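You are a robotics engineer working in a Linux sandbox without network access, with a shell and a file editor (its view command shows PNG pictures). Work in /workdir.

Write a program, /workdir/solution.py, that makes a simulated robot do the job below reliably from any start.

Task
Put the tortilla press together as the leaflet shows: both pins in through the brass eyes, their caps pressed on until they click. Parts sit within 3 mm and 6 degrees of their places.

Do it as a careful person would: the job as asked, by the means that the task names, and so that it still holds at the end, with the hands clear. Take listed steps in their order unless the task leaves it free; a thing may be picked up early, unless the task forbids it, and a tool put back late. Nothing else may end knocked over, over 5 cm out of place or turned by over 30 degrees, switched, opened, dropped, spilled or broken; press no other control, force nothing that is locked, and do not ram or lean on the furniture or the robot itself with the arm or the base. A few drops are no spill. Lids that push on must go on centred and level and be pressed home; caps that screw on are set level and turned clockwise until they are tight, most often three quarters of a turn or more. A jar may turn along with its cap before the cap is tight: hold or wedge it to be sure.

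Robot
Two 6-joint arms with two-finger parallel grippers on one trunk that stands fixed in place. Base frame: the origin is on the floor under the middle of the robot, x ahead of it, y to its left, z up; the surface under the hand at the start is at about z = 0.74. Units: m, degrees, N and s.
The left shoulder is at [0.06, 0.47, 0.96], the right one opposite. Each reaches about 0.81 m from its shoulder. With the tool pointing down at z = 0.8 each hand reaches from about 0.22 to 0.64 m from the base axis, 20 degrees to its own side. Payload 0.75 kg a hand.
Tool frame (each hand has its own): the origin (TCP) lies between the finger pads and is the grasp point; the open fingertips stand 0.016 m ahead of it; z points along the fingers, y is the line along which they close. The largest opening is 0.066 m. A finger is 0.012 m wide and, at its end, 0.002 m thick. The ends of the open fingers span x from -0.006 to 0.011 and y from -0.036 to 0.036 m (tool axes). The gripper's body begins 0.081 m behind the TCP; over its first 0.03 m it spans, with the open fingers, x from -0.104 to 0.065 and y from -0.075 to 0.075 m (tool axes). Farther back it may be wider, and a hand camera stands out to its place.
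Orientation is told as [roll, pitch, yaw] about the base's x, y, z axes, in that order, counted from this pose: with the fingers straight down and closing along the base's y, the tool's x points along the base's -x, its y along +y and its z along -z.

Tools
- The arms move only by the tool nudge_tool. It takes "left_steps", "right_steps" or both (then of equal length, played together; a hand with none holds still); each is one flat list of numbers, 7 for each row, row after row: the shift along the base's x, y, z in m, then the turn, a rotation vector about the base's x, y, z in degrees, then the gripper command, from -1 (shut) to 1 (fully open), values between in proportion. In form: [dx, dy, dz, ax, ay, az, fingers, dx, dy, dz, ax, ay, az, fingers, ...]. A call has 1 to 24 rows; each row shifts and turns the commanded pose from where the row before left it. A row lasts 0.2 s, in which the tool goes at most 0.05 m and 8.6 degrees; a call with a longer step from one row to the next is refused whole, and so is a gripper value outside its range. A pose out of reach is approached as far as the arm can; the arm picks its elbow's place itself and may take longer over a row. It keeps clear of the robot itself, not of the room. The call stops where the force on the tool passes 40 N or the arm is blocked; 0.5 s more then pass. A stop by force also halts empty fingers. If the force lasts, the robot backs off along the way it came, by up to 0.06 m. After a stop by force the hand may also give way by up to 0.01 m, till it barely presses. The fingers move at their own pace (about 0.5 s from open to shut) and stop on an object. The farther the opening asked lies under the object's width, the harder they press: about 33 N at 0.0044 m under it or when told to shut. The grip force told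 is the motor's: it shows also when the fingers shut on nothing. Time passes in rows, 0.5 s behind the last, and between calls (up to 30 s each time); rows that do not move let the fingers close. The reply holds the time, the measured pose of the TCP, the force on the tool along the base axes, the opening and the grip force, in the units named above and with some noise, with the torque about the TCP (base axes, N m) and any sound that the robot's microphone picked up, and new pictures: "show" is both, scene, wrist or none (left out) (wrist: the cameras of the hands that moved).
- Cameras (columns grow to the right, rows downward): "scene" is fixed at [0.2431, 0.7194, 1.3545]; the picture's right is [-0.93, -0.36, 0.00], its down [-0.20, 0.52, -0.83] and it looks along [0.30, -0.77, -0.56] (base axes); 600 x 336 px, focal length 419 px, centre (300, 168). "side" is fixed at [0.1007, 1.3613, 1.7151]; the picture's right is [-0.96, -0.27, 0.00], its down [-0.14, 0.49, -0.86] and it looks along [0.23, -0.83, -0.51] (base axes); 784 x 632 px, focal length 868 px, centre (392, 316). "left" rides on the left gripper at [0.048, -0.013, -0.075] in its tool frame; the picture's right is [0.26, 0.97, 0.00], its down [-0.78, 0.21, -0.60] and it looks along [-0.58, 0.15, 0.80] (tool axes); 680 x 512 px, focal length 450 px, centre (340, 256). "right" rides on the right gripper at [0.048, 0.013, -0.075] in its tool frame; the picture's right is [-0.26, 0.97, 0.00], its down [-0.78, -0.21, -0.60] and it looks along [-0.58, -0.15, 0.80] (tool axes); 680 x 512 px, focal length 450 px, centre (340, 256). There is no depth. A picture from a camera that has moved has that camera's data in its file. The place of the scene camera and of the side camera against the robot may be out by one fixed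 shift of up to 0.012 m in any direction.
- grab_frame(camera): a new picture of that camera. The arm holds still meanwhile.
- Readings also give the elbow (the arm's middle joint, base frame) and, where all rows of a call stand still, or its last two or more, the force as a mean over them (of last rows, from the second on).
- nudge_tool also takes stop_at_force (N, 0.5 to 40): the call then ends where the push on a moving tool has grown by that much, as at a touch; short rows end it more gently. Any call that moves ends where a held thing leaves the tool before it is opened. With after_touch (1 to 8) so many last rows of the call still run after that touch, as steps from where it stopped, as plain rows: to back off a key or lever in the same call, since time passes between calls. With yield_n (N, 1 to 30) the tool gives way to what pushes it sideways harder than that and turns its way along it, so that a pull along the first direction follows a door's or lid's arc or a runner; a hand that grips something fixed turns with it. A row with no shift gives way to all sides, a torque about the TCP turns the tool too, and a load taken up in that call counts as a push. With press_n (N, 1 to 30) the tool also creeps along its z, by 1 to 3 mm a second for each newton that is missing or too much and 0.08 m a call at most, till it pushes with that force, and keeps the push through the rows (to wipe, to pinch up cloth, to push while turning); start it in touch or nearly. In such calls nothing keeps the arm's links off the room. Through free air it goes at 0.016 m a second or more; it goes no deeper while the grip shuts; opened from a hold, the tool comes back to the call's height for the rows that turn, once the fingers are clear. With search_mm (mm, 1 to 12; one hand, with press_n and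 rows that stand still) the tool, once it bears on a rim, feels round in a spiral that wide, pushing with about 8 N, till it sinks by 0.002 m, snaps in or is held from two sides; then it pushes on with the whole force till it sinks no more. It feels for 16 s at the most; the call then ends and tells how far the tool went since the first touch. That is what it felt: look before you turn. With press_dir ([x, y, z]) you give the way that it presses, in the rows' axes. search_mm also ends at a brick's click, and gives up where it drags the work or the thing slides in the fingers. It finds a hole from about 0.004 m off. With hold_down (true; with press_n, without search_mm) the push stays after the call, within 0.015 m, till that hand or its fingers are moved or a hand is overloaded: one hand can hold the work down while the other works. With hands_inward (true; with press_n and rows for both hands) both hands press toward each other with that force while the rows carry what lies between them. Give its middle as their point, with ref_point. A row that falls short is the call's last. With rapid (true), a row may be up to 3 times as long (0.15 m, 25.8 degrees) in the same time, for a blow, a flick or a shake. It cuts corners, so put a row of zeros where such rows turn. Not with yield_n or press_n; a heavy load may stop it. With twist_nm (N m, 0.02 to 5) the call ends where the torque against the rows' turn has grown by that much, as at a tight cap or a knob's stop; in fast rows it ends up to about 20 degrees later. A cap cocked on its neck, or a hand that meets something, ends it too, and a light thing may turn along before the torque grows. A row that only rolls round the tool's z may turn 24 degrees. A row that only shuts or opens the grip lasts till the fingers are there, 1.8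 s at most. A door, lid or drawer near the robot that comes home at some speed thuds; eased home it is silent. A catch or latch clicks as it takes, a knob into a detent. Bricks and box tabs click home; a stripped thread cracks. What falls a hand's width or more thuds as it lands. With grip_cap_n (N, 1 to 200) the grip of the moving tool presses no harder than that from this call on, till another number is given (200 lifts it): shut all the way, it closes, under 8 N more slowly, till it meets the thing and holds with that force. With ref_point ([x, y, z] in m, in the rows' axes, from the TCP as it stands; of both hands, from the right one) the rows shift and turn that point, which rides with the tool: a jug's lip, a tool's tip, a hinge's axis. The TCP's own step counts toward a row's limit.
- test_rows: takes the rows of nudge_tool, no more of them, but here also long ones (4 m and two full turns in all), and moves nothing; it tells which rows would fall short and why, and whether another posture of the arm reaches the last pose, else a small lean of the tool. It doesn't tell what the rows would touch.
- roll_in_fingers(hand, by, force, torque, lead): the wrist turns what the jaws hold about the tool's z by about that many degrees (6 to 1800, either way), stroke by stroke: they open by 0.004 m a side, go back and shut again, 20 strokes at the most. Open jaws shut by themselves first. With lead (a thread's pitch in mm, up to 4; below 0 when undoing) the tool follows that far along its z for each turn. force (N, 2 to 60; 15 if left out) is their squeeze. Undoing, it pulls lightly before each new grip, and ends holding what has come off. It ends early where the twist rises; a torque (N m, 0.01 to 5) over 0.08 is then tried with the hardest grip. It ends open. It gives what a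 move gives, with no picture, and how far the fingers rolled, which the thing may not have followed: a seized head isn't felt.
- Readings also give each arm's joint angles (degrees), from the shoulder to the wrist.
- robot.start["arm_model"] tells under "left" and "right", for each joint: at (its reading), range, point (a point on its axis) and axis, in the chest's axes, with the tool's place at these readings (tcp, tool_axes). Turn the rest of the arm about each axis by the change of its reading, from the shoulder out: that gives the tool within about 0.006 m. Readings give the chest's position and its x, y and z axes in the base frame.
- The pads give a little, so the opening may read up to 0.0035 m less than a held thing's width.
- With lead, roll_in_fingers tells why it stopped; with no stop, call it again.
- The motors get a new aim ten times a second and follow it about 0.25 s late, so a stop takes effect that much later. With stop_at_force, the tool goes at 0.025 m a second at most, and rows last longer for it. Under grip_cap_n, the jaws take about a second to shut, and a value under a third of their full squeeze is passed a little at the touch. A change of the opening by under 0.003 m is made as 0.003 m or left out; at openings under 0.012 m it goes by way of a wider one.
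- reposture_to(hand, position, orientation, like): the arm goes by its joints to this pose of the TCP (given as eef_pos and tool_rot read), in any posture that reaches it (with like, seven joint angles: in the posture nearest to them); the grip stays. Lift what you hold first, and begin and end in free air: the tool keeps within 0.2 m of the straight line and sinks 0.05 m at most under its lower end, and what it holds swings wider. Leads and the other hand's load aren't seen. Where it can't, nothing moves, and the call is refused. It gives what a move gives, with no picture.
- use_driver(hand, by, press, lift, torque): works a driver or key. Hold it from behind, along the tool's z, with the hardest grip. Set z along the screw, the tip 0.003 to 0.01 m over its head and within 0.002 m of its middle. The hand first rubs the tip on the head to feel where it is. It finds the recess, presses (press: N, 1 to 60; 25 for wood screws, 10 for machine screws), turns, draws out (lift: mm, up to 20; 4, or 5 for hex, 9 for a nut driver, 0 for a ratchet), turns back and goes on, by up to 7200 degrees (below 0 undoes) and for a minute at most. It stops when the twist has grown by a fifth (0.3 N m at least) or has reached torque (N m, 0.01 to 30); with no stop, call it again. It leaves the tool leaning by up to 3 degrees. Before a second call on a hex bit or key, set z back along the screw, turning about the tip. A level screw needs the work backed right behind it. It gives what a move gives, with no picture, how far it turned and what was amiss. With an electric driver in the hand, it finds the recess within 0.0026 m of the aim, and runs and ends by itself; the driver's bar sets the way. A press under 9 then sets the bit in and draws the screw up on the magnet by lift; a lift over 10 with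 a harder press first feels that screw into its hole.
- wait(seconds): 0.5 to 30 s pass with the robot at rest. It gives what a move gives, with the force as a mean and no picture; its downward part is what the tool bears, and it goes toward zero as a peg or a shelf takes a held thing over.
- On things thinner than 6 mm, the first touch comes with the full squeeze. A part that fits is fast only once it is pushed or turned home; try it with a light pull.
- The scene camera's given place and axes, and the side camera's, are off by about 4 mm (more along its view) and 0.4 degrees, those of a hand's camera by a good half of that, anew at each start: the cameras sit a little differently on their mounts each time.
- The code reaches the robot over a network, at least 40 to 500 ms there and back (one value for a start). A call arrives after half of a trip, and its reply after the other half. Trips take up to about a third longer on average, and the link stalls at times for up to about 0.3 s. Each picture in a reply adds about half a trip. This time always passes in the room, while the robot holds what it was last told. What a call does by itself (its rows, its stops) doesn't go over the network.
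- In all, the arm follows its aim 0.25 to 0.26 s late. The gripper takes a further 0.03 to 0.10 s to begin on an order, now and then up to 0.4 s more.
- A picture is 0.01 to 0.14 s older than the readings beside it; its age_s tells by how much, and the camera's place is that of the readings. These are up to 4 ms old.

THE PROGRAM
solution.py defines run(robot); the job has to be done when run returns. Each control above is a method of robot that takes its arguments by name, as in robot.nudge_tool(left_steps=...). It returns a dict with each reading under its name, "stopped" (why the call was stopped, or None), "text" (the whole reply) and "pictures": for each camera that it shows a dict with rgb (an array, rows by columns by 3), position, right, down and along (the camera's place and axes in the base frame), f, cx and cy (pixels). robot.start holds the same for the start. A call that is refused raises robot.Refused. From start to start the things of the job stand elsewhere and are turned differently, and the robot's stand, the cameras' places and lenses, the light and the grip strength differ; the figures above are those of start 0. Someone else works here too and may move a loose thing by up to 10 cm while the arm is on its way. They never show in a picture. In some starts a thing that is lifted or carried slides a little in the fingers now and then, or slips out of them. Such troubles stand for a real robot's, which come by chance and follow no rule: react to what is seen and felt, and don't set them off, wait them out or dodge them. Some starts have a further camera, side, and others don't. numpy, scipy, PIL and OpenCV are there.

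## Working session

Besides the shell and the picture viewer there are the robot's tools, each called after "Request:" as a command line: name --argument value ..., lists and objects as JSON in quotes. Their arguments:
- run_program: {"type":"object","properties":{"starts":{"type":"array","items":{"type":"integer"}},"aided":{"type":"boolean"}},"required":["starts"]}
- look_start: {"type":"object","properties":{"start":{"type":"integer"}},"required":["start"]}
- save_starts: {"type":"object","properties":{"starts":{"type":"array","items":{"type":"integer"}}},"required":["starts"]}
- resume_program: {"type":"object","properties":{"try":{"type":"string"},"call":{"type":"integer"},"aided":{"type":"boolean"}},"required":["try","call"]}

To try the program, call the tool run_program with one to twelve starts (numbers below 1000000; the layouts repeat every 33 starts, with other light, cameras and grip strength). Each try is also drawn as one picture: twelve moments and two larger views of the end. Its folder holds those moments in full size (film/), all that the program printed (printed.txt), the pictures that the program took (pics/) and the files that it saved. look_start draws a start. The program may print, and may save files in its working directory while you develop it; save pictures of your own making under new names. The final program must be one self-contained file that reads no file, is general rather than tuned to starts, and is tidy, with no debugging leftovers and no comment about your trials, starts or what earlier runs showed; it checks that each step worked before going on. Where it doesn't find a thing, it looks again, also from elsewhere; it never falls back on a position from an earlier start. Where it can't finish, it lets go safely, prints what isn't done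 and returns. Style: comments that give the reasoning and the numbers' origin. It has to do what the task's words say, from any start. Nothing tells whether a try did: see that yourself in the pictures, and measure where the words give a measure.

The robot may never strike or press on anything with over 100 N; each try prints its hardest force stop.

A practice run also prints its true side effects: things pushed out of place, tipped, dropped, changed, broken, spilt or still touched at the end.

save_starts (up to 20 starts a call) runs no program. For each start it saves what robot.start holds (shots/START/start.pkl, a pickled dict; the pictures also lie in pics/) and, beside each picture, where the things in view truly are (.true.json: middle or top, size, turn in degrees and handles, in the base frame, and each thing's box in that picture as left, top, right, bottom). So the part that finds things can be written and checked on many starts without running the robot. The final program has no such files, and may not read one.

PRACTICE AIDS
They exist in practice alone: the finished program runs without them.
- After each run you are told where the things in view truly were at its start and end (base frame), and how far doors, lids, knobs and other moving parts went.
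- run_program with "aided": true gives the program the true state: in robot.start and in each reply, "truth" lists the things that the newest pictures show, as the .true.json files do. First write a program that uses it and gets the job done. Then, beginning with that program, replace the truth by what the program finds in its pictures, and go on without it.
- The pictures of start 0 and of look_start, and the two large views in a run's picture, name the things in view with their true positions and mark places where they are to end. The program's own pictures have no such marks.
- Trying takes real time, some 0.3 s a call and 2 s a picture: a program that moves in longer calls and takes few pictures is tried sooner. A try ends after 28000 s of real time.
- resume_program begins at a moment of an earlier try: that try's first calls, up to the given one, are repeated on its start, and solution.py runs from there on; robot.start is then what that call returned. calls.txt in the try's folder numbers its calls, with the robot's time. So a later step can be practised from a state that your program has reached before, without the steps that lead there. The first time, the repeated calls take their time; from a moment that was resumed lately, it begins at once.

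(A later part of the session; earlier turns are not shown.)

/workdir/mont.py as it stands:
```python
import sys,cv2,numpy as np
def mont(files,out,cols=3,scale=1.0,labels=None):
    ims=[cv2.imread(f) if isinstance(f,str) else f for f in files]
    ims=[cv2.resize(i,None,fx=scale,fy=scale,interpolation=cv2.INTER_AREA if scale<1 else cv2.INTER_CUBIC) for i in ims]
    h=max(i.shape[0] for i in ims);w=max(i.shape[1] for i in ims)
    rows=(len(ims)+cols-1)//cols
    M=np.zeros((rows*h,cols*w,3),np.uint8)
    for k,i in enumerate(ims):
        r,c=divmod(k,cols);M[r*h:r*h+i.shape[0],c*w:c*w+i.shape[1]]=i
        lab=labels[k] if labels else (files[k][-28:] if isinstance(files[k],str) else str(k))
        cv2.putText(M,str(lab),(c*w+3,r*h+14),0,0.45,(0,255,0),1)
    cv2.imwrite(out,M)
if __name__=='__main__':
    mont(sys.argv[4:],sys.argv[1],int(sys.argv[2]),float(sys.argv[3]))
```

Request:
run_program --starts '[24]' --aided true

```text
start 24: the program ran to its end; ended at 20 s after 17 calls; force stops 0; side effects: press base is still touched; picture: runs/003_start24/film.png
truly, at the start (base frame, m): press base middle [0.485, 0.019, 0.805], turned -92.0 degrees; top plate middle [0.476, 0.282, 0.772], turned 6.0 degrees; brass wear block middle [0.613, -0.275, 0.766], turned -166.0 degrees; walnut lever middle [0.458, -0.13, 0.765], turned -92.0 degrees; red-headed pivot pin middle [0.476, -0.244, 0.762], turned 170.0 degrees; red-headed pivot pin middle [0.401, -0.241, 0.762], turned 170.0 degrees; red pin cap middle [0.349, 0.294, 0.762], turned 173.0 degrees; red pin cap middle [0.346, 0.204, 0.762], turned 173.0 degrees; grey prep board middle [0.46, 0.02, 0.752], turned -92.0 degrees; press leaflet middle [0.762, 0.077, 0.873], turned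 -90.0 degrees
truly, at the end (base frame, m): press base middle [0.482, 0.017, 0.805], turned -91.0 degrees; top plate middle [0.476, 0.282, 0.772], turned 6.0 degrees; brass wear block middle [0.613, -0.275, 0.766], turned -166.0 degrees; walnut lever middle [0.458, -0.13, 0.765], turned -92.0 degrees; red-headed pivot pin middle [0.476, -0.244, 0.762], turned 170.0 degrees; red-headed pivot pin middle [0.401, -0.241, 0.762], turned 170.0 degrees; red pin cap middle [0.349, 0.294, 0.762], turned 173.0 degrees; red pin cap middle [0.346, 0.204, 0.762], turned 173.0 degrees; grey prep board middle [0.46, 0.02, 0.752], turned -92.0 degrees; press leaflet middle [0.762, 0.077, 0.873], turned -90.0 degrees
105.0, 0.7, 87.4, 35.2]
left_elbow: [0.0539, 0.4738, 1.2659]
right_eef_pos: [0.5021, -0.02, 0.8337]
right_tool_rot: [-0.6, -29.1, 10.8]
right_ft_force: [2.9, 3.2, -1.3]
right_mean force: [2.35, 3.03, -0.76]
right_wrist_torque: [-0.02, 0.04, -0.01]
right_gripper_width: 0.066
right_grip_force: 0.0
right_joint angles: [51.4, 50.9, 0.0, 57.5, -24.3, 51.7, 52.5]
right_elbow: [0.229, -0.2591, 1.1029]
right joints allow a turn about the tool's z of: [120.0, -220.0]
chest position: [-0.0001, -0.0001, 0.96]
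chest axes: [[1.0, 0.0, 0.0], [0.0, 1.0, 0.0], [0.0, 0.0, 1.0]]
CMD [0.6  0.12 0.96] [0, -30, 10]
time: 17.4
left_eef_pos: [0.2978, 0.2982, 1.0528]
left_tool_rot: [-0.6, 0.2, -0.1]
left_ft_force: [1.0, -0.8, 0.2]
left_wrist_torque: [-0.02, 0.02, 0.0]
left_gripper_width: 0.066
left_grip_force: 0.1
left_joint angles: [35.4, -12.5, 0.0, 105.0, 0.7, 87.4, 35.2]
left_elbow: [0.0539, 0.4738, 1.2659]
right_eef_pos: [0.5311, 0.0144, 0.8754]
right_tool_rot: [-0.1, -29.5, 10.2]
right_ft_force: [-2.1, -3.2, -0.4]
right_wrist_torque: [-0.02, -0.01, 0.0]
right_gripper_width: 0.066
right_grip_force: 0.2
right_joint angles: [51.3, 67.7, 0.0, 16.5, -19.8, 73.8, 42.9]
right_elbow: [0.2477, -0.2359, 1.019]
right hand out of reach, approached as far as the arm can: row 2 (row 2: joint 2 at its end (1 is at the shoulder); short by 0.005 m and 0.0 degrees)
right joints allow a turn about the tool's z of: [130.0, -210.0]
chest position: [-0.0001, -0.0001, 0.96]
chest axes: [[1.0, 0.0, 0.0], [0.0, 1.0, 0.0], [0.0, 0.0, 1.0]]
CMD [0.54 0.12 0.89] [0, -30, 10]
time: 19.7
left_eef_pos: [0.2977, 0.2983, 1.0528]
left_tool_rot: [-0.7, 0.2, -0.1]
left_ft_force: [0.9, -0.2, -0.3]
left_mean force: [0.94, -0.87, -0.04]
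left_wrist_torque: [-0.01, 0.01, 0.02]
left_gripper_width: 0.066
left_grip_force: 0.0
left_joint angles: [35.4, -12.5, 0.0, 105.0, 0.7, 87.4, 35.2]
left_elbow: [0.0539, 0.4738, 1.2659]
right_eef_pos: [0.4777, 0.0213, 0.8188]
right_tool_rot: [2.4, -31.3, 8.6]
right_ft_force: [3.7, 6.9, 5.2]
right_mean force: [5.41, 7.3, 2.62]
right_wrist_torque: [-0.26, 0.52, -0.27]
right_gripper_width: 0.066
right_grip_force: 0.1
right_joint angles: [55.9, 55.0, 0.0, 53.2, -27.0, 50.9, 60.0]
right_elbow: [0.2171, -0.2381, 1.0828]
right joints allow a turn about the tool's z of: [110.0, -230.0]
chest position: [-0.0001, 0.0001, 0.96]
chest axes: [[1.0, 0.0, -0.0001], [0.0, 1.0, -0.0002], [0.0001, 0.0002, 1.0]]
dict_keys(['stopped', 'text', 'taken', 'truth', 'pictures']) taken
['Refused', 'start']
```

```bash
cd /workdir; ls runs/003_start24 runs/003_start24/*/; cat runs/003_start24/calls.txt | cut -c1-200; grep -E "CMD|right_eef|right_tool|reach" runs/003_start24/printed.txt; python3 mont.py tmp/m1.png 3 0.8 runs/003_start24/pics/*right.png
```

```text
runs/003_start24:
calls.txt
film
film.png
pics
printed.txt
solution.py

runs/003_start24/film/:
00_0s.png
01_0s.png
02_7s.png
03_7s.png
04_7s.png
05_13s.png
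06_13s.png
07_20s.png
08_20s.png
09_20s.png
10_20s.png
11_20s.png

runs/003_start24/pics/:
000_left.json
000_left.png
000_right.json
000_right.png
000_scene.json
000_scene.png
000_side.json
000_side.png
003_right.json
003_right.png
006_right.json
006_right.png
008_right.json
008_right.png
010_right.json
010_right.png
013_right.json
013_right.png
015_right.json
015_right.png
017_right.json
017_right.png
020_right.json
020_right.png
1 2.3 s nudge_tool
2 4.7 s nudge_tool
3 4.9 s grab_frame
4 6.8 s nudge_tool
5 7.1 s grab_frame
6 9.0 s nudge_tool
7 9.2 s grab_frame
8 11.3 s nudge_tool
9 11.6 s grab_frame
10 13.3 s nudge_tool
11 13.5 s grab_frame
12 15.5 s nudge_tool
13 15.8 s grab_frame
14 17.4 s nudge_tool
15 17.7 s grab_frame
16 19.7 s nudge_tool
17 20.0 s grab_frame
CMD [0.3  0.3  1.05] [0, 0, 0]
right_eef_pos: [0.3845, -0.1603, 0.9762]
right_tool_rot: [-0.8, 0.8, 0.4]
CMD [ 0.6  -0.16  0.96] [0, -30, 10]
right_eef_pos: [0.5975, -0.1608, 0.9547]
right_tool_rot: [0.7, -29.3, 9.8]
CMD [ 0.54 -0.16  0.89] [0, -30, 10]
right_eef_pos: [0.5403, -0.1626, 0.8801]
right_tool_rot: [-0.1, -28.8, 10.4]
CMD [ 0.6  -0.06  0.96] [0, -30, 10]
right_eef_pos: [0.5977, -0.0695, 0.9522]
right_tool_rot: [0.6, -30.0, 9.7]
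right hand out of reach, approached as far as the arm can: row 4 (row 4: the arm is stretched; short by 0.013 m and 0.0 degrees)
CMD [ 0.54 -0.06  0.89] [0, -30, 10]
right_eef_pos: [0.5358, -0.0684, 0.8709]
right_tool_rot: [-0.3, -29.0, 10.6]
CMD [0.6  0.04 0.96] [0, -30, 10]
right_eef_pos: [0.5649, -0.0228, 0.915]
right_tool_rot: [0.5, -30.0, 9.8]
right hand out of reach, approached as far as the arm can: row 3 (row 3: the arm is stretched; short by 0.033 m and 0.0 degrees)
CMD [0.54 0.04 0.89] [0, -30, 10]
right_eef_pos: [0.5021, -0.02, 0.8337]
right_tool_rot: [-0.6, -29.1, 10.8]
CMD [0.6  0.12 0.96] [0, -30, 10]
right_eef_pos: [0.5311, 0.0144, 0.8754]
right_tool_rot: [-0.1, -29.5, 10.2]
right hand out of reach, approached as far as the arm can: row 2 (row 2: joint 2 at its end (1 is at the shoulder); short by 0.005 m and 0.0 degrees)
CMD [0.54 0.12 0.89] [0, -30, 10]
right_eef_pos: [0.4777, 0.0213, 0.8188]
right_tool_rot: [2.4, -31.3, 8.6]
```

View /workdir/tmp/m1.png

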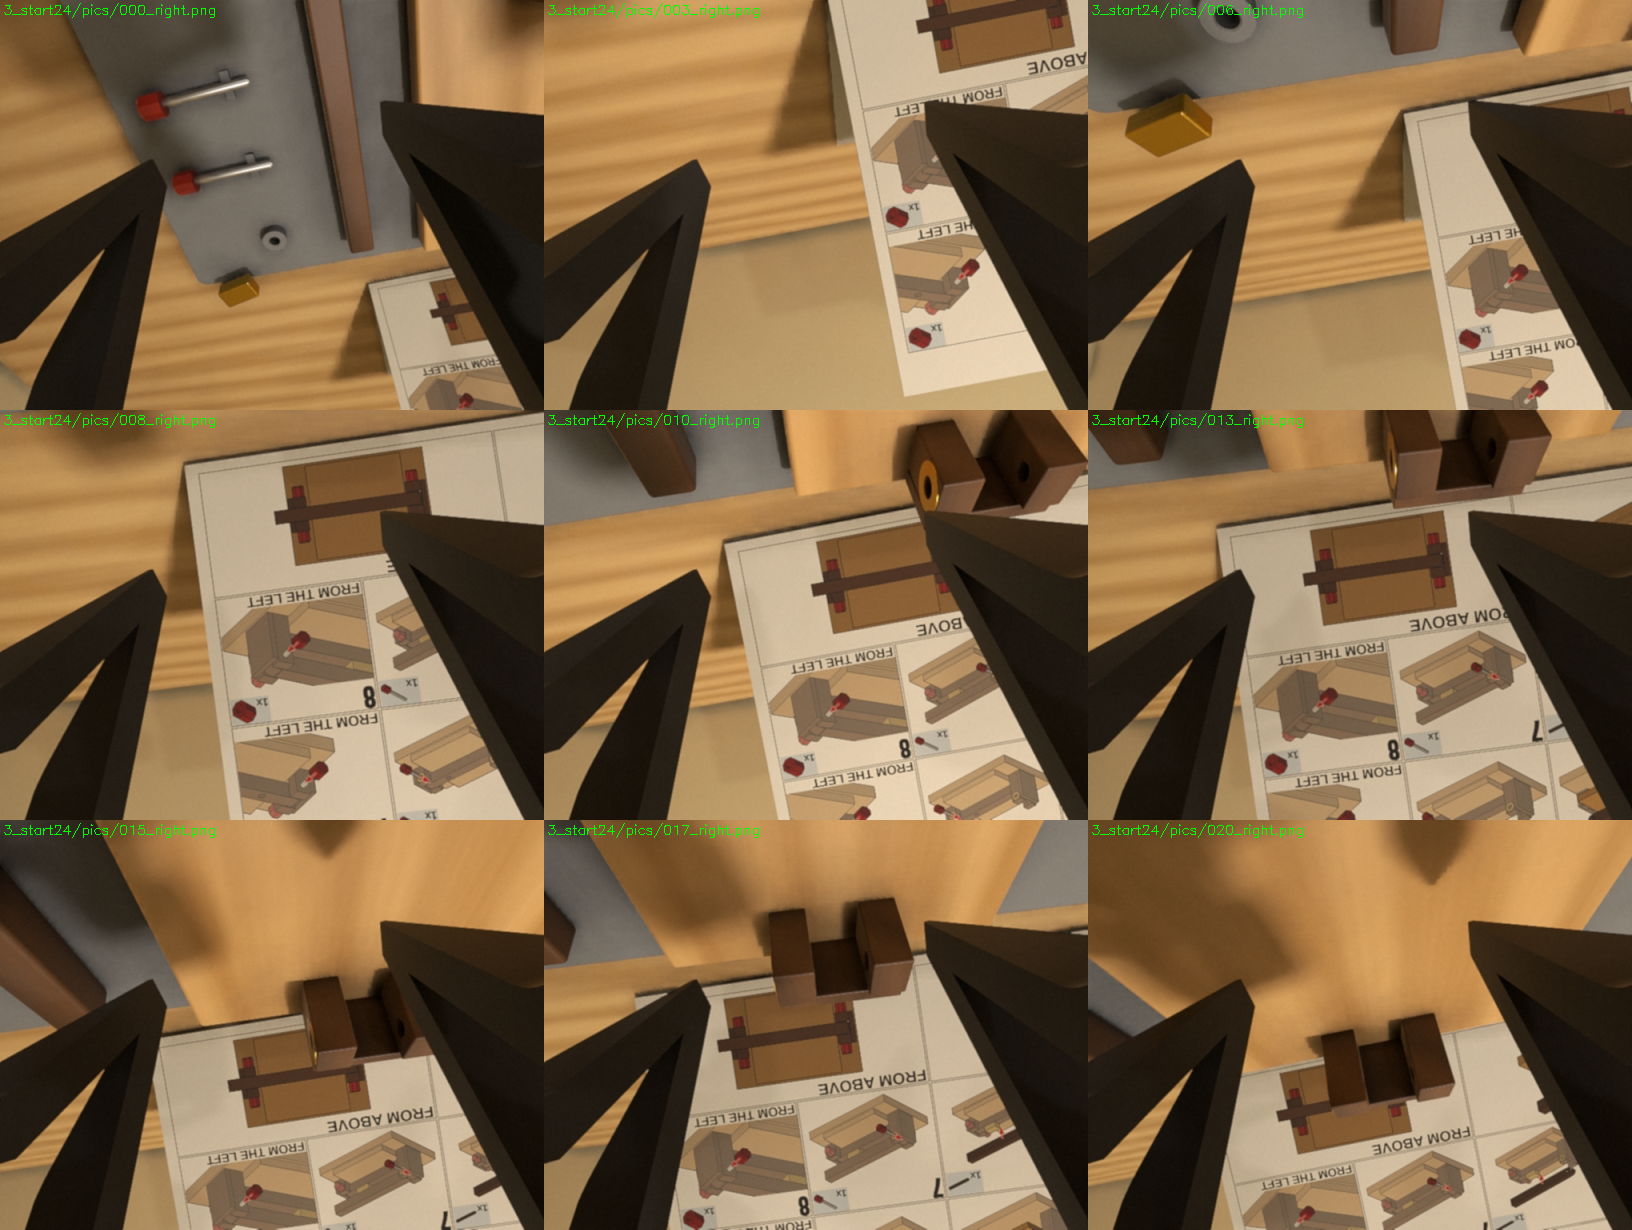

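```bash
cd /workdir; mkdir -p dev; cat > dev/k0.py <<'E'
import numpy as np, pickle
from scipy.spatial.transform import Rotation as Rot
R0=np.diag([-1.,1,-1])
def rpy(a): return Rot.from_euler('xyz',a,degrees=True).as_matrix()@R0
def torpy(R): return Rot.from_matrix(R@R0).as_euler('xyz',degrees=True)
def Rz(a): c,s=np.cos(np.radians(a)),np.sin(np.radians(a));return np.array([[c,-s,0],[s,c,0],[0,0,1.]])
def Ry(a): c,s=np.cos(np.radians(a)),np.sin(np.radians(a));return np.array([[c,0,s],[0,1,0],[-s,0,c]])
def Rx(a): c,s=np.cos(np.radians(a)),np.sin(np.radians(a));return np.array([[1,0,0],[0,c,-s],[0,s,c]])
def unit(v): v=np.array(v,float);return v/np.linalg.norm(v)
SG={'left':-1,'right':1}
def fk(h,q):
    s=SG[h];p=np.array([.06,-s*.47,.96]);R=Rz(s*q[0])@Ry(q[1]);p=p+R@[.05955,0,.3]
    R=R@Ry(q[3]);p=p+R@[0,0,.3];R=R@Rz(s*q[4])@Ry(q[5])@Rz(s*q[6]);return p+R@[0,0,.1997],R
def ik(h,p,R):
    s=SG[h];w=p-R[:,2]*.1997-np.array([.06,-s*.47,.96]);az=np.degrees(np.arctan2(w[1],w[0]))
    r=np.hypot(w[0],w[1]);d=np.linalg.norm(w);a=np.hypot(.05955,.3);b=.3
    if d>a+b-.001: return None
    bend=np.degrees(np.arccos((d*d-a*a-b*b)/(2*a*b)))
    up=np.degrees(np.arctan2(r,w[2])-np.arccos((d*d+a*a-b*b)/(2*a*d)))
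    q2=up-11.227;q4=bend+11.227
    M=(Rz(az)@Ry(q2+q4)).T@R
    q6=np.degrees(np.arccos(M[2,2]));q5=np.degrees(np.arctan2(M[1,2],M[0,2]));q7=np.degrees(np.arctan2(M[2,1],-M[2,0]))
    q=np.array([s*az,q2,0,q4,s*q5,q6,s*q7])
    if q2>69 or q6>125 or abs(q7)>173: return None
    return q
CAM={'left':(np.array([.048,-.013,-.075]),np.array([[.26,.97,0],[-.78,.21,-.6],[-.58,.15,.8]]).T),'right':(np.array([.048,.013,-.075]),np.array([[-.26,.97,0],[-.78,-.21,-.6],[-.58,-.15,.8]]).T)}
class Arm:
    def __init__(s,robot,h):
        s.r=robot;s.h=h;s.p=np.array(robot.start[h+'_eef_pos']);s.R=rpy(robot.start[h+'_tool_rot']);s.g=1
    def go(s,p,R,g=None,still=2,**kw):
        if np.shape(R)==(3,):R=rpy(R)
        p=np.array(p,float)
        if ik(s.h,p,R) is None: print('UNREACH',s.h,p,torpy(R));return None
        if g is not None:s.g=g
        rv=Rot.from_matrix(R@s.R.T).as_rotvec(degrees=True);d=p-s.p
        n=int(max(np.linalg.norm(d)/.04,np.linalg.norm(rv)/8,0))+1
        rows=[[*(d/n),*(rv/n),s.g]]*n+[[0]*6+[s.g]]*still
        while rows:
            o=s.r.nudge_tool(**{s.h+'_steps':[float(x) for r in rows[:24] for x in r]},**kw);rows=rows[24:]
        s.p=p;s.R=R
        print('CMD',s.h,p.round(4),torpy(R).round(1),'err',((np.array(o[s.h+'_eef_pos'])-p)*1e3).round(1),Rot.from_matrix(rpy(o[s.h+'_tool_rot'])@R.T).as_rotvec(degrees=True).round(1),'dq',(o[s.h+'_joint angles']-ik(s.h,p,R)).round(1),'F',o[s.h+'_ft_force'],o['stopped'] or '')
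        return o
def look(h,tgt,dist,R,pix=(0,0)):
    c,M=CAM[h];d=R@M@unit([pix[0]/450,pix[1]/450,1]);return np.array(tgt)-d*dist-R@c
E
cat dev/k0.py - > solution.py <<'E'
def run(robot):
    L=Arm(robot,'left');R=Arm(robot,'right')
    L.go([.3,.3,1.05],[0,0,0]);R.go([.3,-.3,1.05],[0,0,0])
    for A,ys,yaw in ((R,(-.13,-.03),15),(L,(.16,.06),-15)):
        for y in ys:
            for x,z in((.73,.93),(.68,.85)):
                M=rpy([0,-10,yaw])
                if A.go(look(A.h,[x,y,z],.2,M),M): robot.grab_frame(camera=A.h)
        A.go([.3,-SG[A.h]*.3,1.05],[0,0,0])
E
python3 - <<'E'
import sys;sys.path.insert(0,'/workdir')
from solution import *
print(fk('left',[55.68, 35.91, 0.0, 43.94, 0.03, 101.49, 55.42]), ik('right',np.array([0.4777, 0.0213, 0.8188]),rpy([2.4, -31.3, 8.6])))
for h,ys,yaw in (('right',(-.13,-.03),15),('left',(.16,.06),-15)):
    for y in ys:
        for x,z in((.73,.93),(.68,.85)):
            M=rpy([0,-10,yaw]);p=look(h,[x,y,z],.2,M);print(p,ik(h,p,M))
E
```

```text
(array([0.35017879, 0.04475087, 1.02127727]), array([[-0.99989604,  0.00476518, -0.01360875],
       [ 0.00450583,  0.99980886,  0.01902466],
       [ 0.0136968 ,  0.01896137, -0.99972639]])) [ 55.90700201  54.93934037   0.          53.38208944 -27.09760117
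  50.82439337  60.07708823]
[ 0.64665783 -0.13473177  1.00190058] None
[ 0.59665783 -0.13473177  0.92190058] None
[ 0.64665783 -0.03473177  1.00190058] None
[ 0.59665783 -0.03473177  0.92190058] None
[0.64665783 0.16473177 1.00190058] None
[0.59665783 0.16473177 0.92190058] None
[0.64665783 0.06473177 1.00190058] None
[0.59665783 0.06473177 0.92190058] None
```

```bash
cd /workdir; cat >> dev/k0.py <<'E'
def bestlook(h,tgt,dist,want,pix=(0,0),zmin=.88,spins=range(-170,171,10),tw=.002):
    best=None;want=unit(want);tgt=np.array(tgt)
    az=np.degrees(np.arctan2(tgt[1]+SG[h]*.47,tgt[0]-.06))
    for t in range(0,76,5):
      for side in range(-40,41,10):
        for sp in spins:
            M=Rz(az)@Ry(180-t)@Rx(side)@Rz(sp);p=look(h,tgt,dist,M,pix)
            if p[2]<zmin: continue
            q=ik(h,p,M)
            if q is None or q[3]<25 or q[5]<15: continue
            d=M@CAM[h][1]@unit([pix[0]/450,pix[1]/450,1])
            c=-d@want+tw*t+.001*abs(sp)+tw*abs(side)
            if best is None or c<best[0]:best=(c,p,M,q,d)
    return best
E
cat dev/k0.py - > solution.py <<'E'
def run(robot):
    L=Arm(robot,'left');R=Arm(robot,'right')
    L.go([.3,.3,1.05],[0,0,0]);R.go([.3,-.3,1.05],[0,0,0])
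    for A,ys in ((R,(-.12,-.04)),(L,(.15,.07))):
        for y in ys:
            for x,z in((.72,.94),(.68,.86)):
                b=bestlook(A.h,[x,y,z],.19,[.85,0,-.5],(0,-40))
                if b and A.go(b[1],b[2]): robot.grab_frame(camera=A.h)
        A.go([.3,-SG[A.h]*.3,1.05],[0,0,0])
E
python3 - <<'E'
import sys;sys.path.insert(0,'/workdir')
from solution import *
for h,ys in (('right',(-.12,-.04)),('left',(.15,.07))):
    for y in ys:
        for x,z in((.72,.94),(.68,.86)):
            b=bestlook(h,[x,y,z],.19,[.85,0,-.5],(0,-40));print(b[1].round(3),torpy(b[2]).round(),b[3].round(),b[4].round(2))
E
```

```text
[ 0.637 -0.141  0.992] [  6. -29.  16.] [30. 51.  0. 26. -1. 72. 12.] [ 0.84  0.2  -0.5 ]
[ 0.602 -0.133  0.921] [-10. -20.  29.] [ 36.  52.   0.  36. -13.  74.  10.] [ 0.79  0.13 -0.59]
[ 0.632 -0.064  0.979] [ 16. -37.   8.] [36. 53.  0. 30. -2. 57. 23.] [ 0.9   0.23 -0.37]
[ 0.599 -0.054  0.917] [ 16. -26.   1.] [38. 56.  0. 33. -2. 62. 34.] [ 0.83  0.13 -0.55]
[0.637 0.16  0.994] [-11. -28.  -3.] [29. 46.  0. 35. -2. 68. 23.] [ 0.85 -0.08 -0.52]
[0.602 0.16  0.921] [ 10. -20. -27.] [ 34.  47.   0.  46. -13.  69.  11.] [ 0.8  -0.1  -0.59]
[0.635 0.098 0.985] [ -7. -34. -19.] [33. 53.  0. 26. -1. 66. 12.] [ 0.86 -0.27 -0.42]
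[0.597 0.082 0.915] [  5. -26. -22.] [ 40.  57.   0.  30. -14.  70.  21.] [ 0.84 -0.11 -0.52]
```

Request:
run_program --starts '[28]'

```text
start 28: the program ran to its end; ended at 29 s after 20 calls; force stops 0; side effects: none; picture: runs/004_start28/film.png
truly, at the start (base frame, m): press base middle [0.427, 0.008, 0.805], turned -90.0 degrees; top plate middle [0.447, 0.233, 0.772], turned -90.0 degrees; brass wear block middle [0.484, -0.288, 0.766], turned -42.0 degrees; walnut lever middle [0.405, -0.142, 0.765], turned -90.0 degrees; red-headed pivot pin middle [0.427, -0.255, 0.762], turned 172.0 degrees; red-headed pivot pin middle [0.352, -0.255, 0.762], turned 172.0 degrees; red pin cap middle [0.282, 0.277, 0.762], turned 175.0 degrees; red pin cap middle [0.282, 0.187, 0.762], turned 175.0 degrees; grey prep board middle [0.402, 0.008, 0.752], turned -90.0 degrees; press leaflet middle [0.692, 0.014, 0.873], turned -87.0 degrees
truly, at the end (base frame, m): press base middle [0.427, 0.008, 0.805], turned -90.0 degrees; top plate middle [0.447, 0.233, 0.772], turned -90.0 degrees; brass wear block middle [0.484, -0.288, 0.766], turned -42.0 degrees; walnut lever middle [0.405, -0.142, 0.765], turned -90.0 degrees; red-headed pivot pin middle [0.427, -0.255, 0.762], turned 172.0 degrees; red-headed pivot pin middle [0.352, -0.255, 0.762], turned 172.0 degrees; red pin cap middle [0.282, 0.277, 0.762], turned 175.0 degrees; red pin cap middle [0.282, 0.187, 0.762], turned 175.0 degrees; red tape gun middle [0.474, 0.519, 0.769], turned 10.0 degrees; grey prep board middle [0.402, 0.008, 0.752], turned -90.0 degrees
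CMD left [0.3  0.3  1.05] [0. 0. 0.] err [ 1.  -1.4  2.8] [-0.2  0.3  0. ] dq [-0.1  0.3  0.  -0.9  0.3  0.7 -0.2] F [1.9, -1.9, 1.0] 
CMD right [ 0.3  -0.3   1.05] [0. 0. 0.] err [0.5 2.6 2.1] [0.3 0.  0.2] dq [ 0.2  0.2  0.  -0.6  0.2  0.3 -0. ] F [1.8, 2.0, 0.4] 
CMD right [ 0.6373 -0.1411  0.992 ] [  5.7 -29.5  16.4] err [-2.6  1.1 -5.8] [0.2 1.2 0.1] dq [-0.1  0.1  0.   0.6  0.9  0.2 -0.1] F [-4.0, -1.3, -0.6] 
CMD right [ 0.6023 -0.1332  0.9215] [-10.  -20.   29.4] err [-1.4 -1.7 -5.5] [0.6 0.6 0.1] dq [-0.4 -0.8  0.   2.4  0.9 -1.5 -0.1] F [2.0, 1.9, 0.8] 
CMD right [ 0.6315 -0.0645  0.9795] [ 16.  -37.2   7.7] err [-0.7 -1.5 -8.9] [-0.6  0.8  0.3] dq [-0.2  0.3  0.   0.8  0.3 -0.  -0.6] F [-3.9, -3.9, -0.2] 
CMD right [ 0.599  -0.0541  0.9168] [ 16.1 -25.7   1.1] err [-0.6  1.3 -3.4] [ 0.1 -0.   0.2] dq [ 0.  -0.   0.   0.8  0.  -0.8 -0.2] F [-2.3, -1.0, 0.5] 
CMD right [ 0.3  -0.3   1.05] [0. 0. 0.] err [0.3 3.1 2.4] [ 0.2 -0.2  0. ] dq [ 0.4  0.1  0.  -0.6  0.1  0.2  0.3] F [0.7, 1.1, 1.6] 
CMD left [0.6365 0.1596 0.9941] [-11.2 -28.   -3.1] err [-5.9 -1.  -4.9] [-0.5  1.2 -0.4] dq [-0.  -1.2  0.   2.8  1.1 -0.9 -0.4] F [-4.8, 2.9, -1.1] 
CMD left [0.6019 0.1603 0.9215] [ 10.  -20.  -27.3] err [-0.4  3.7  0.9] [-1.   0.7  0.1] dq [-0.7 -0.7  0.   0.9  1.5 -0.2 -0.7] F [0.4, -0.4, 0.0] 
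CMD left [0.635  0.098  0.9846] [ -6.9 -34.4 -19.1] err [-1.8  2.5 -7.1] [ 0.1  1.3 -0.4] dq [-0.3 -0.4  0.   1.5  1.1 -0.1 -0.7] F [-5.1, 3.2, -0.4] 
CMD left [0.5972 0.082  0.9147] [  5.2 -26.3 -21.8] err [-1.9  1.7 -1.8] [-0.6  0.6 -0.5] dq [-0.3 -1.3  0.   2.7  1.1 -1.4 -0.6] F [-2.0, 2.0, 0.0] 
CMD left [0.3  0.3  1.05] [0. 0. 0.] err [ 1.3 -2.9  2.9] [-0.3  0.2 -0.4] dq [-0.   0.5  0.  -1.   0.4  0.6 -0.4] F [1.5, -1.7, 0.3]
```

```bash
cd /workdir; python3 - <<'E'
import glob,cv2
from mont import mont
fs=sorted(f for f in glob.glob('runs/004_start28/pics/*.png') if '000_' not in f)
mont([cv2.imread(f)[::-1,::-1] for f in fs],'tmp/m1.png',3,1.0)
E
```

```text
(no output)
```

View /workdir/tmp/m1.png

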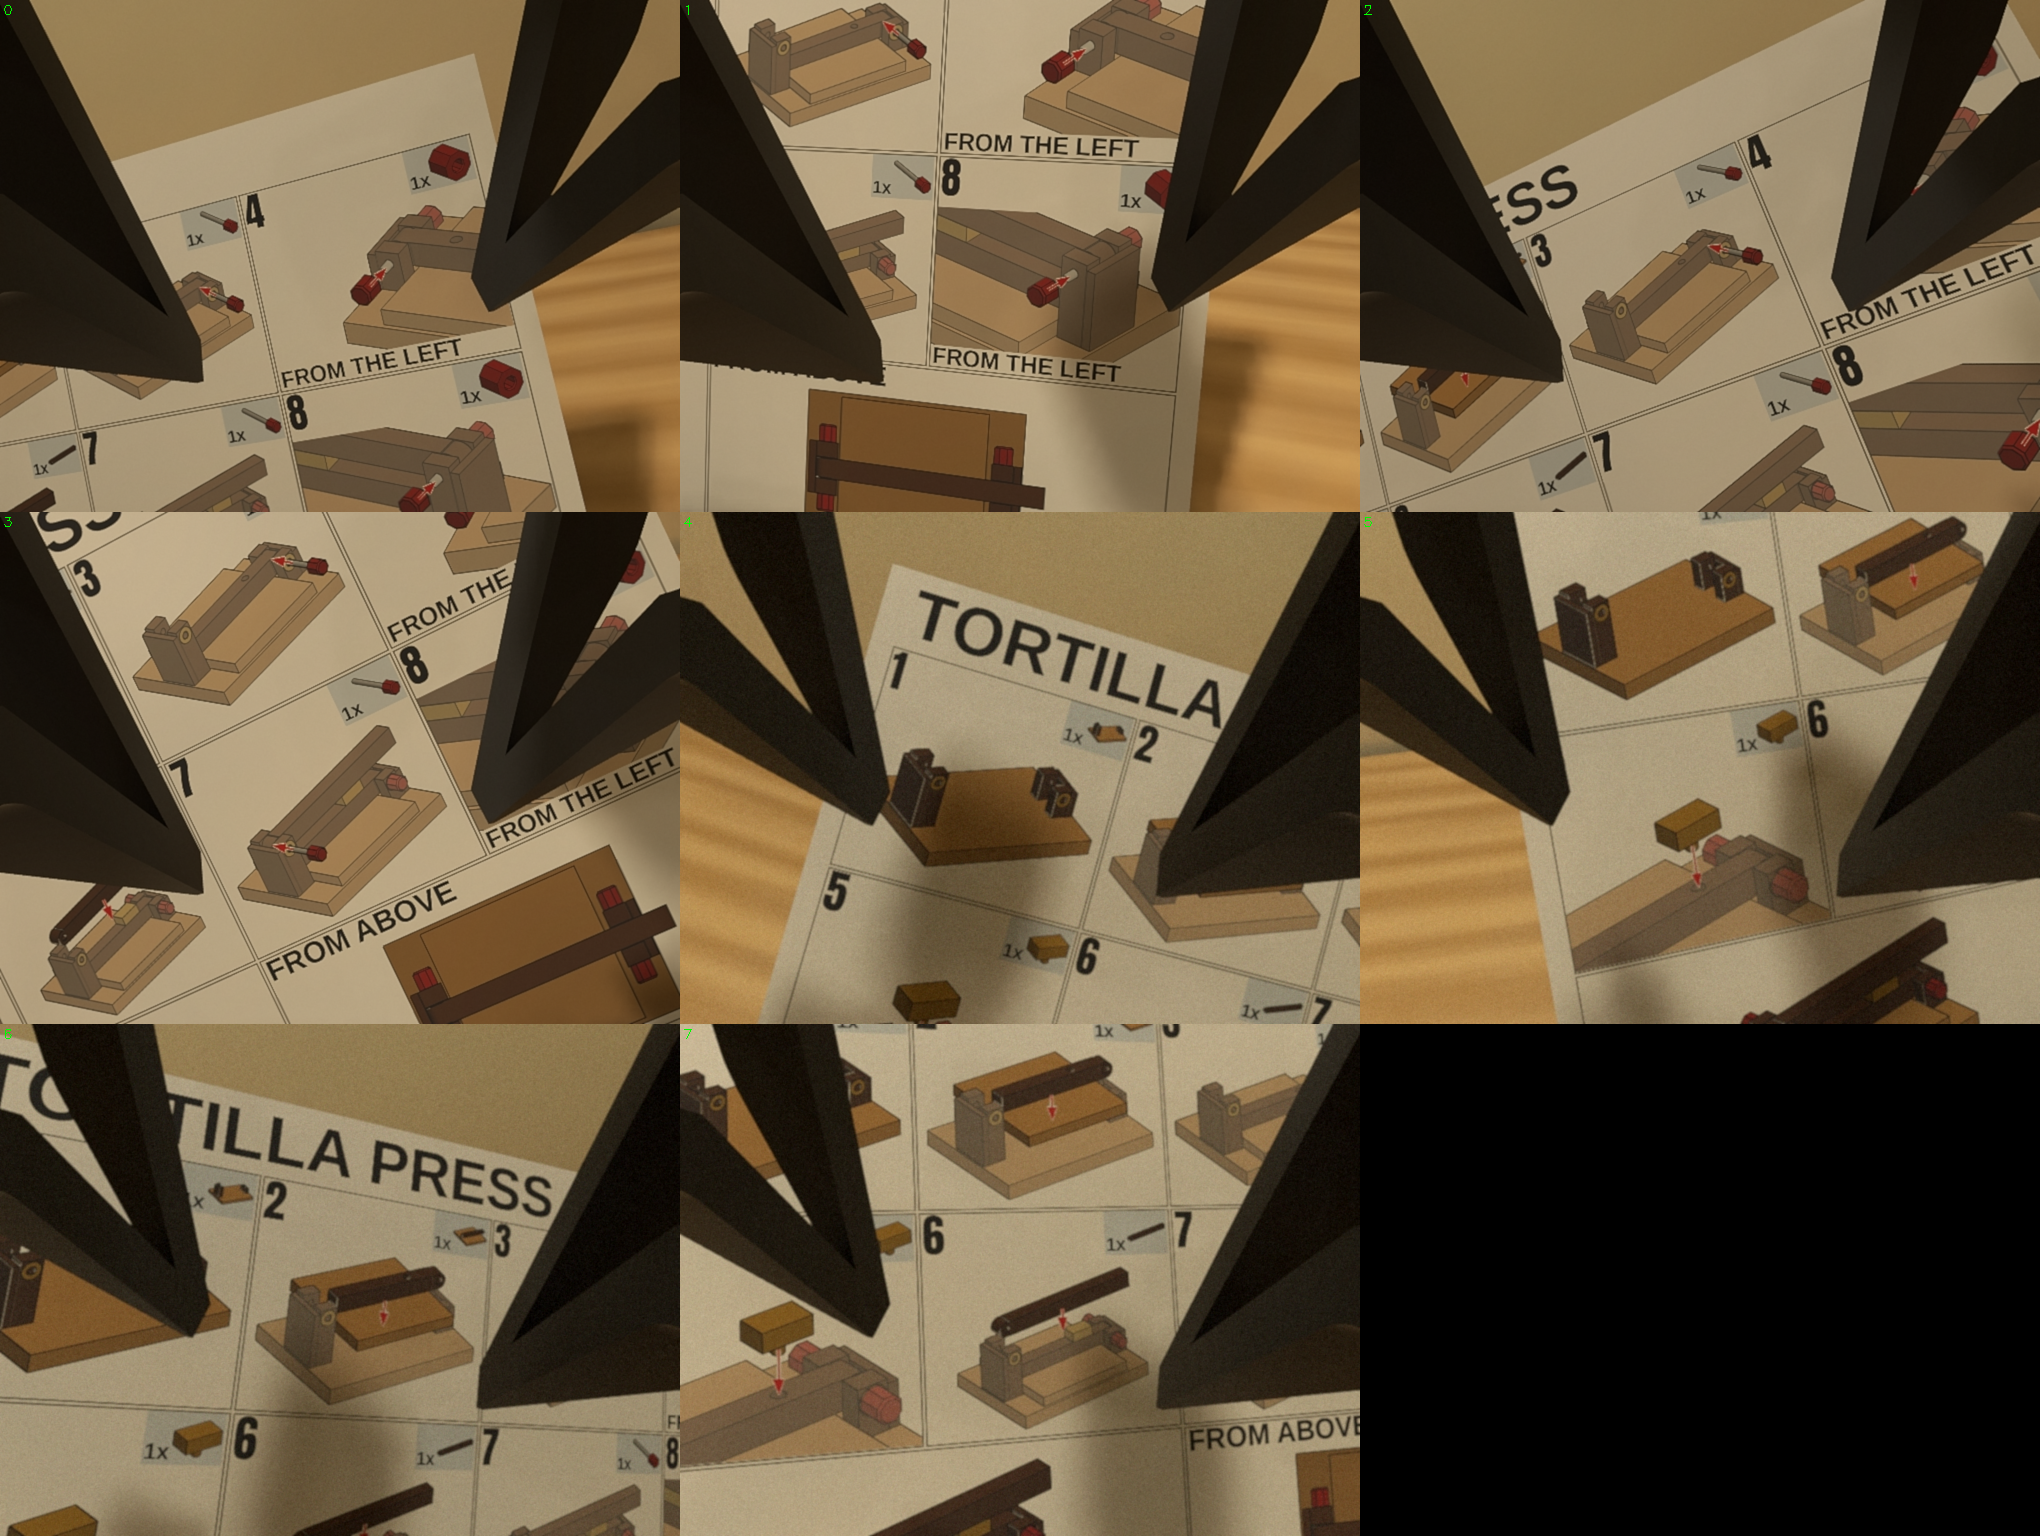

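```bash
cd /workdir; cat dev/k0.py - > solution.py <<'E'
V={'right':[
 ([.427,.008,.78],.36,[0,.3,-1],(0,-90),.95),
 ([.53,.008,.80],.16,[0,1,-.5],(0,-90),.86),
 ([.53,.008,.80],.16,[.3,.2,-1],(0,-90),.86),
 ([.43,.008,.80],.30,[0,1,-.6],(0,-90),.93),
 ([.325,.008,.83],.17,[0,1,-.5],(0,-90),.89),
 ([.325,.008,.85],.15,[0,0,-1],(0,-90),.89),
 ([.325,.008,.84],.17,[-1,.4,-1],(0,-90),.89),
 ([.29,-.142,.765],.15,[0,1,-.5],(0,-90),.82),
 ([.29,-.142,.765],.15,[0,0,-1],(0,-90),.82),
 ([.405,-.142,.765],.28,[0,1,-.8],(0,-140),.82),
 ([.427,-.255,.76],.14,[0,0,-1],(0,-140),.80),
 ([.352,-.255,.76],.14,[1,0,-.5],(0,-140),.80),
 ([.484,-.288,.765],.13,[1,0,-.4],(0,-90),.80),
 ([.484,-.288,.765],.13,[0,1,-.4],(0,-90),.80),
 ],'left':[
 ([.447,.233,.78],.33,[0,0,-1],(0,-90),.85),
 ([.447,.233,.78],.28,[0,-1,-.7],(0,-120),.85),
 ([.53,.233,.78],.15,[0,-1,-.5],(0,-90),.83),
 ([.51,.233,.78],.15,[0,0,-1],(0,-90),.83),
 ([.282,.277,.76],.12,[0,0,-1],(0,-90),.79),
 ([.282,.277,.76],.12,[0,-1,-.5],(0,-90),.79),
 ([.282,.277,.76],.12,[.3,1,-1],(0,-90),.79),
 ([.43,.008,.80],.30,[0,-1,-.6],(0,-90),.93),
 ([.325,.008,.83],.17,[0,-1,-.5],(0,-90),.89),
 ([.325,.008,.84],.17,[-1,-.4,-1],(0,-90),.89),
 ([.325,.008,.83],.17,[1,-.4,-.8],(0,-90),.89),
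 ([.53,.008,.80],.16,[0,-1,-.5],(0,-90),.87),
 ([.53,.008,.80],.16,[1,-.3,-.8],(0,-90),.87),
 ]}
def run(robot):
    L=Arm(robot,'left');R=Arm(robot,'right')
    L.go([.3,.35,1.05],[0,0,0]);R.go([.3,-.35,1.05],[0,0,0])
    for A in (R,L):
        for v in V[A.h]:
            b=bestlook(A.h,*v,spins=range(-100,101,10))
            if A.p[2]<.92 or b[1][2]<.92:
                A.go([*A.p[:2],max(.93,A.p[2])],A.R,still=0)
                A.go([*b[1][:2],max(.93,b[1][2])],b[2],still=0)
            if b and A.go(b[1],b[2]): robot.grab_frame(camera=A.h)
        A.go([.3,-SG[A.h]*.35,1.05],[0,0,0])
        A.go([.55,-SG[A.h]*.47,1.1],[0,-70,0])
        for g in (1,.4,0,-.4,-1):
            o=A.go(A.p,A.R,g,still=5);print(g,o[A.h+'_gripper_width']);robot.grab_frame(camera=A.h)
        A.go([.3,-SG[A.h]*.35,1.05],[0,0,0],1)
E
sed -i "s/^        print('CMD'/        0 and print('CMD'/" solution.py
```

```text
(no output)
```

Request:
run_program --starts '[61]'

```text
start 61: the program crashed; ended at 144 s after 108 calls; force stops 0; side effects: none; picture: runs/005_start61/film.png
truly, at the start (base frame, m): press base middle [0.427, 0.007, 0.805], turned -90.0 degrees; top plate middle [0.447, 0.232, 0.772], turned -90.0 degrees; brass wear block middle [0.484, -0.289, 0.766], turned -42.0 degrees; walnut lever middle [0.405, -0.143, 0.765], turned -90.0 degrees; red-headed pivot pin middle [0.427, -0.255, 0.762], turned 172.0 degrees; red-headed pivot pin middle [0.352, -0.255, 0.762], turned 172.0 degrees; red pin cap middle [0.282, 0.277, 0.762], turned 175.0 degrees; red pin cap middle [0.282, 0.187, 0.762], turned 175.0 degrees; grey prep board middle [0.402, 0.007, 0.752], turned -90.0 degrees; press leaflet middle [0.692, 0.014, 0.873], turned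 -87.0 degrees
truly, at the end (base frame, m): press base middle [0.427, 0.007, 0.805], turned -90.0 degrees; top plate middle [0.447, 0.232, 0.772], turned -90.0 degrees; brass wear block middle [0.484, -0.289, 0.766], turned -42.0 degrees; walnut lever middle [0.405, -0.143, 0.765], turned -90.0 degrees; red-headed pivot pin middle [0.427, -0.255, 0.762], turned 172.0 degrees; red-headed pivot pin middle [0.352, -0.255, 0.762], turned 172.0 degrees; red pin cap middle [0.282, 0.277, 0.762], turned 175.0 degrees; red pin cap middle [0.282, 0.187, 0.762], turned 175.0 degrees; grey prep board middle [0.402, 0.007, 0.752], turned -90.0 degrees; press leaflet middle [0.692, 0.014, 0.873], turned -87.0 degrees
truly, parts that move: brown carton right bottom flap turns from 90 (shut) to 0 (open) degrees: -0 at the start, -0 to -0 on the way, -0 at the end; brown carton back wall turns from 90 (shut) to 0 (open) degrees: 178 at the start, 178 to 178 on the way, 178 at the end; brown carton back bottom flap turns from 90 (shut) to 0 (open) degrees: 0 at the start, 0 to 0 on the way, 0 at the end; brown carton right wall turns from 90 (shut) to 0 (open) degrees: 2 at the start, 2 to 2 on the way, 2 at the end
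UNREACH right [ 0.52463537 -0.0309992   0.93      ] [ -5.43173404 -17.14885921  97.62290911]
UNREACH right [ 0.52463537 -0.0309992   0.93      ] [ -5.43173404 -17.14885921  97.62290911]
UNREACH right [ 0.50206064 -0.01478898  0.93      ] [ 3.18055468e-15 -1.50000000e+01  4.54834972e+01]
UNREACH right [ 0.50206064 -0.01478898  0.93      ] [ 3.18055468e-15 -1.50000000e+01  4.54834972e+01]
1 0.066
0.4 0.046
0 0.033
-0.4 0.02
-1 0.0
Traceback (most recent call last):
  File "solution.py", line 97, in run
    A.go([*b[1][:2],max(.93,b[1][2])],b[2],still=0)
           ~^^^
TypeError: 'NoneType' object is not subscriptable
```

```bash
cd /workdir; python3 - <<'E'
import glob,cv2
from mont import mont
fs=sorted(f for f in glob.glob('runs/005_start61/pics/*.png') if '000_' not in f)
print([f[-13:-4] for f in fs])
mont(fs,'tmp/m1.png',6,.48,[f.split('/')[-1] for f in fs])
E
```

```text
['005_right', '008_right', '011_right', '014_right', '019_right', '024_right', '029_right', '034_right', '038_right', '043_right', '048_right', '053_right', '058_right', '063_right', '069_right', '071_right', '073_right', '076_right', '078_right', '/082_left', '/087_left', '/092_left', '/097_left', '/101_left', '/106_left', '/111_left', '/116_left', '/121_left', '/125_left', '/130_left']
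```

View /workdir/tmp/m1.png

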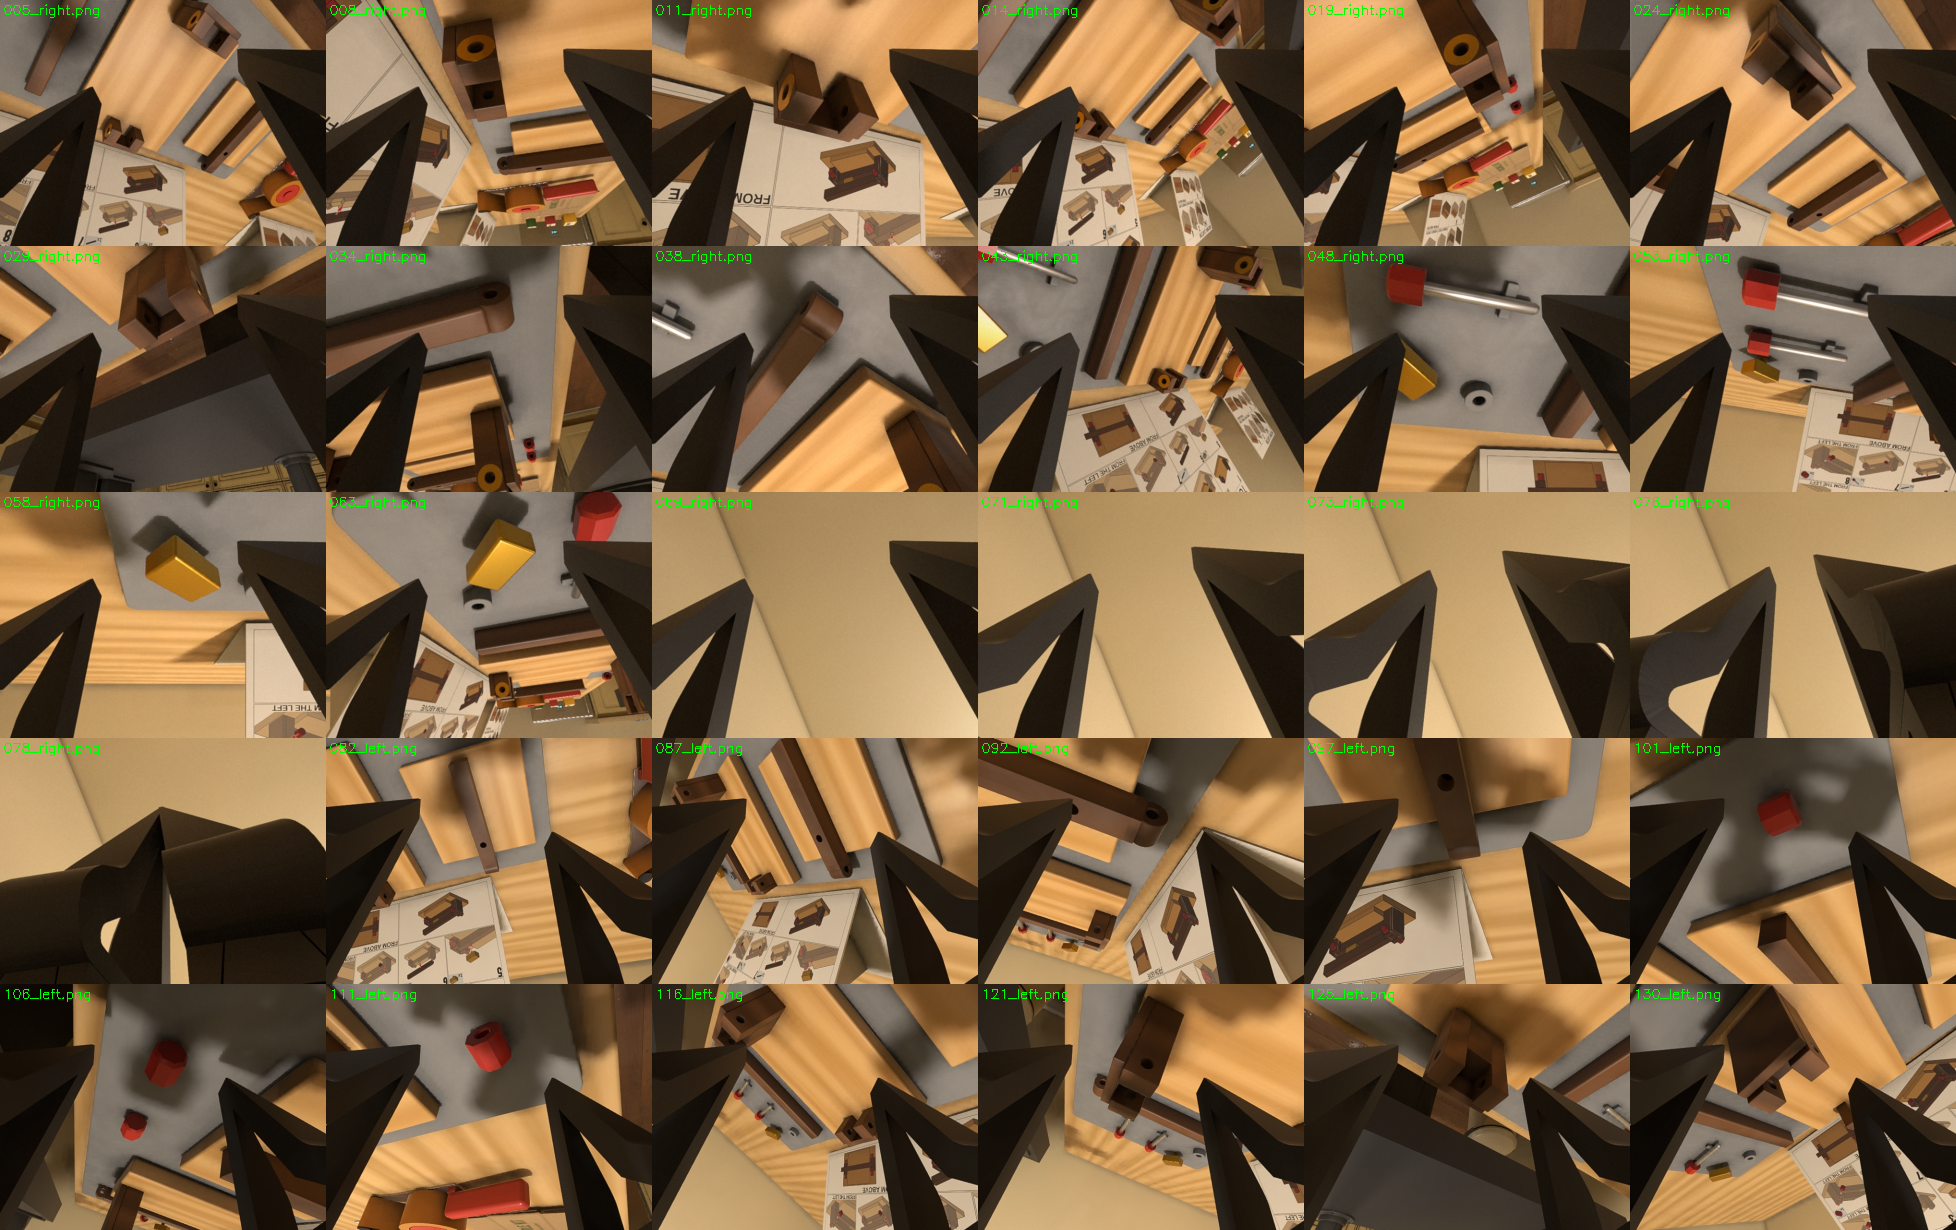

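```bash
cd /workdir; cat > dev/crop.py <<'E'
import cv2,numpy as np,sys
sys.path.insert(0,'/workdir')
from mont import mont
def crop(f,x,y,w=220,z=3,g=.55,grid=True):
    im=cv2.imread(f) if isinstance(f,str) else f
    im=cv2.copyMakeBorder(im,0,w,0,w,0)
    c=im[y:y+w,x:x+w];c=(255*(c/255.)**g).astype(np.uint8)
    c=cv2.resize(c,None,fx=z,fy=z,interpolation=cv2.INTER_CUBIC)
    if grid:
      for u in range((x+19)//20*20,x+w,20):
        X=int((u-x+.5)*z);cv2.line(c,(X,w*z-8),(X,w*z),(255,255,0),1);cv2.putText(c,str(u),(X-12,w*z-10),0,.38,(255,255,0),1)
      for v in range((y+19)//20*20,y+w,20):
        Y=int((v-y+.5)*z);cv2.line(c,(0,Y),(8,Y),(255,255,0),1);cv2.putText(c,str(v),(10,Y+4),0,.38,(255,255,0),1)
    return c
E
python3 - <<'E'
import sys;sys.path.insert(0,'dev')
from crop import *
D='runs/005_start61/pics/'
L=[('008_right',200,30),('011_right',250,90),('019_right',200,10),('024_right',220,20),('029_right',230,0),('130_left',200,20)]
mont([crop(D+n+'.png',x,y,240,2.6) if 0 else crop(D+n+'.png',x,y,240,2) for n,x,y in L],'tmp/m1.png',3,1,[l[0] for l in L])
E
```

```text
(no output)
```

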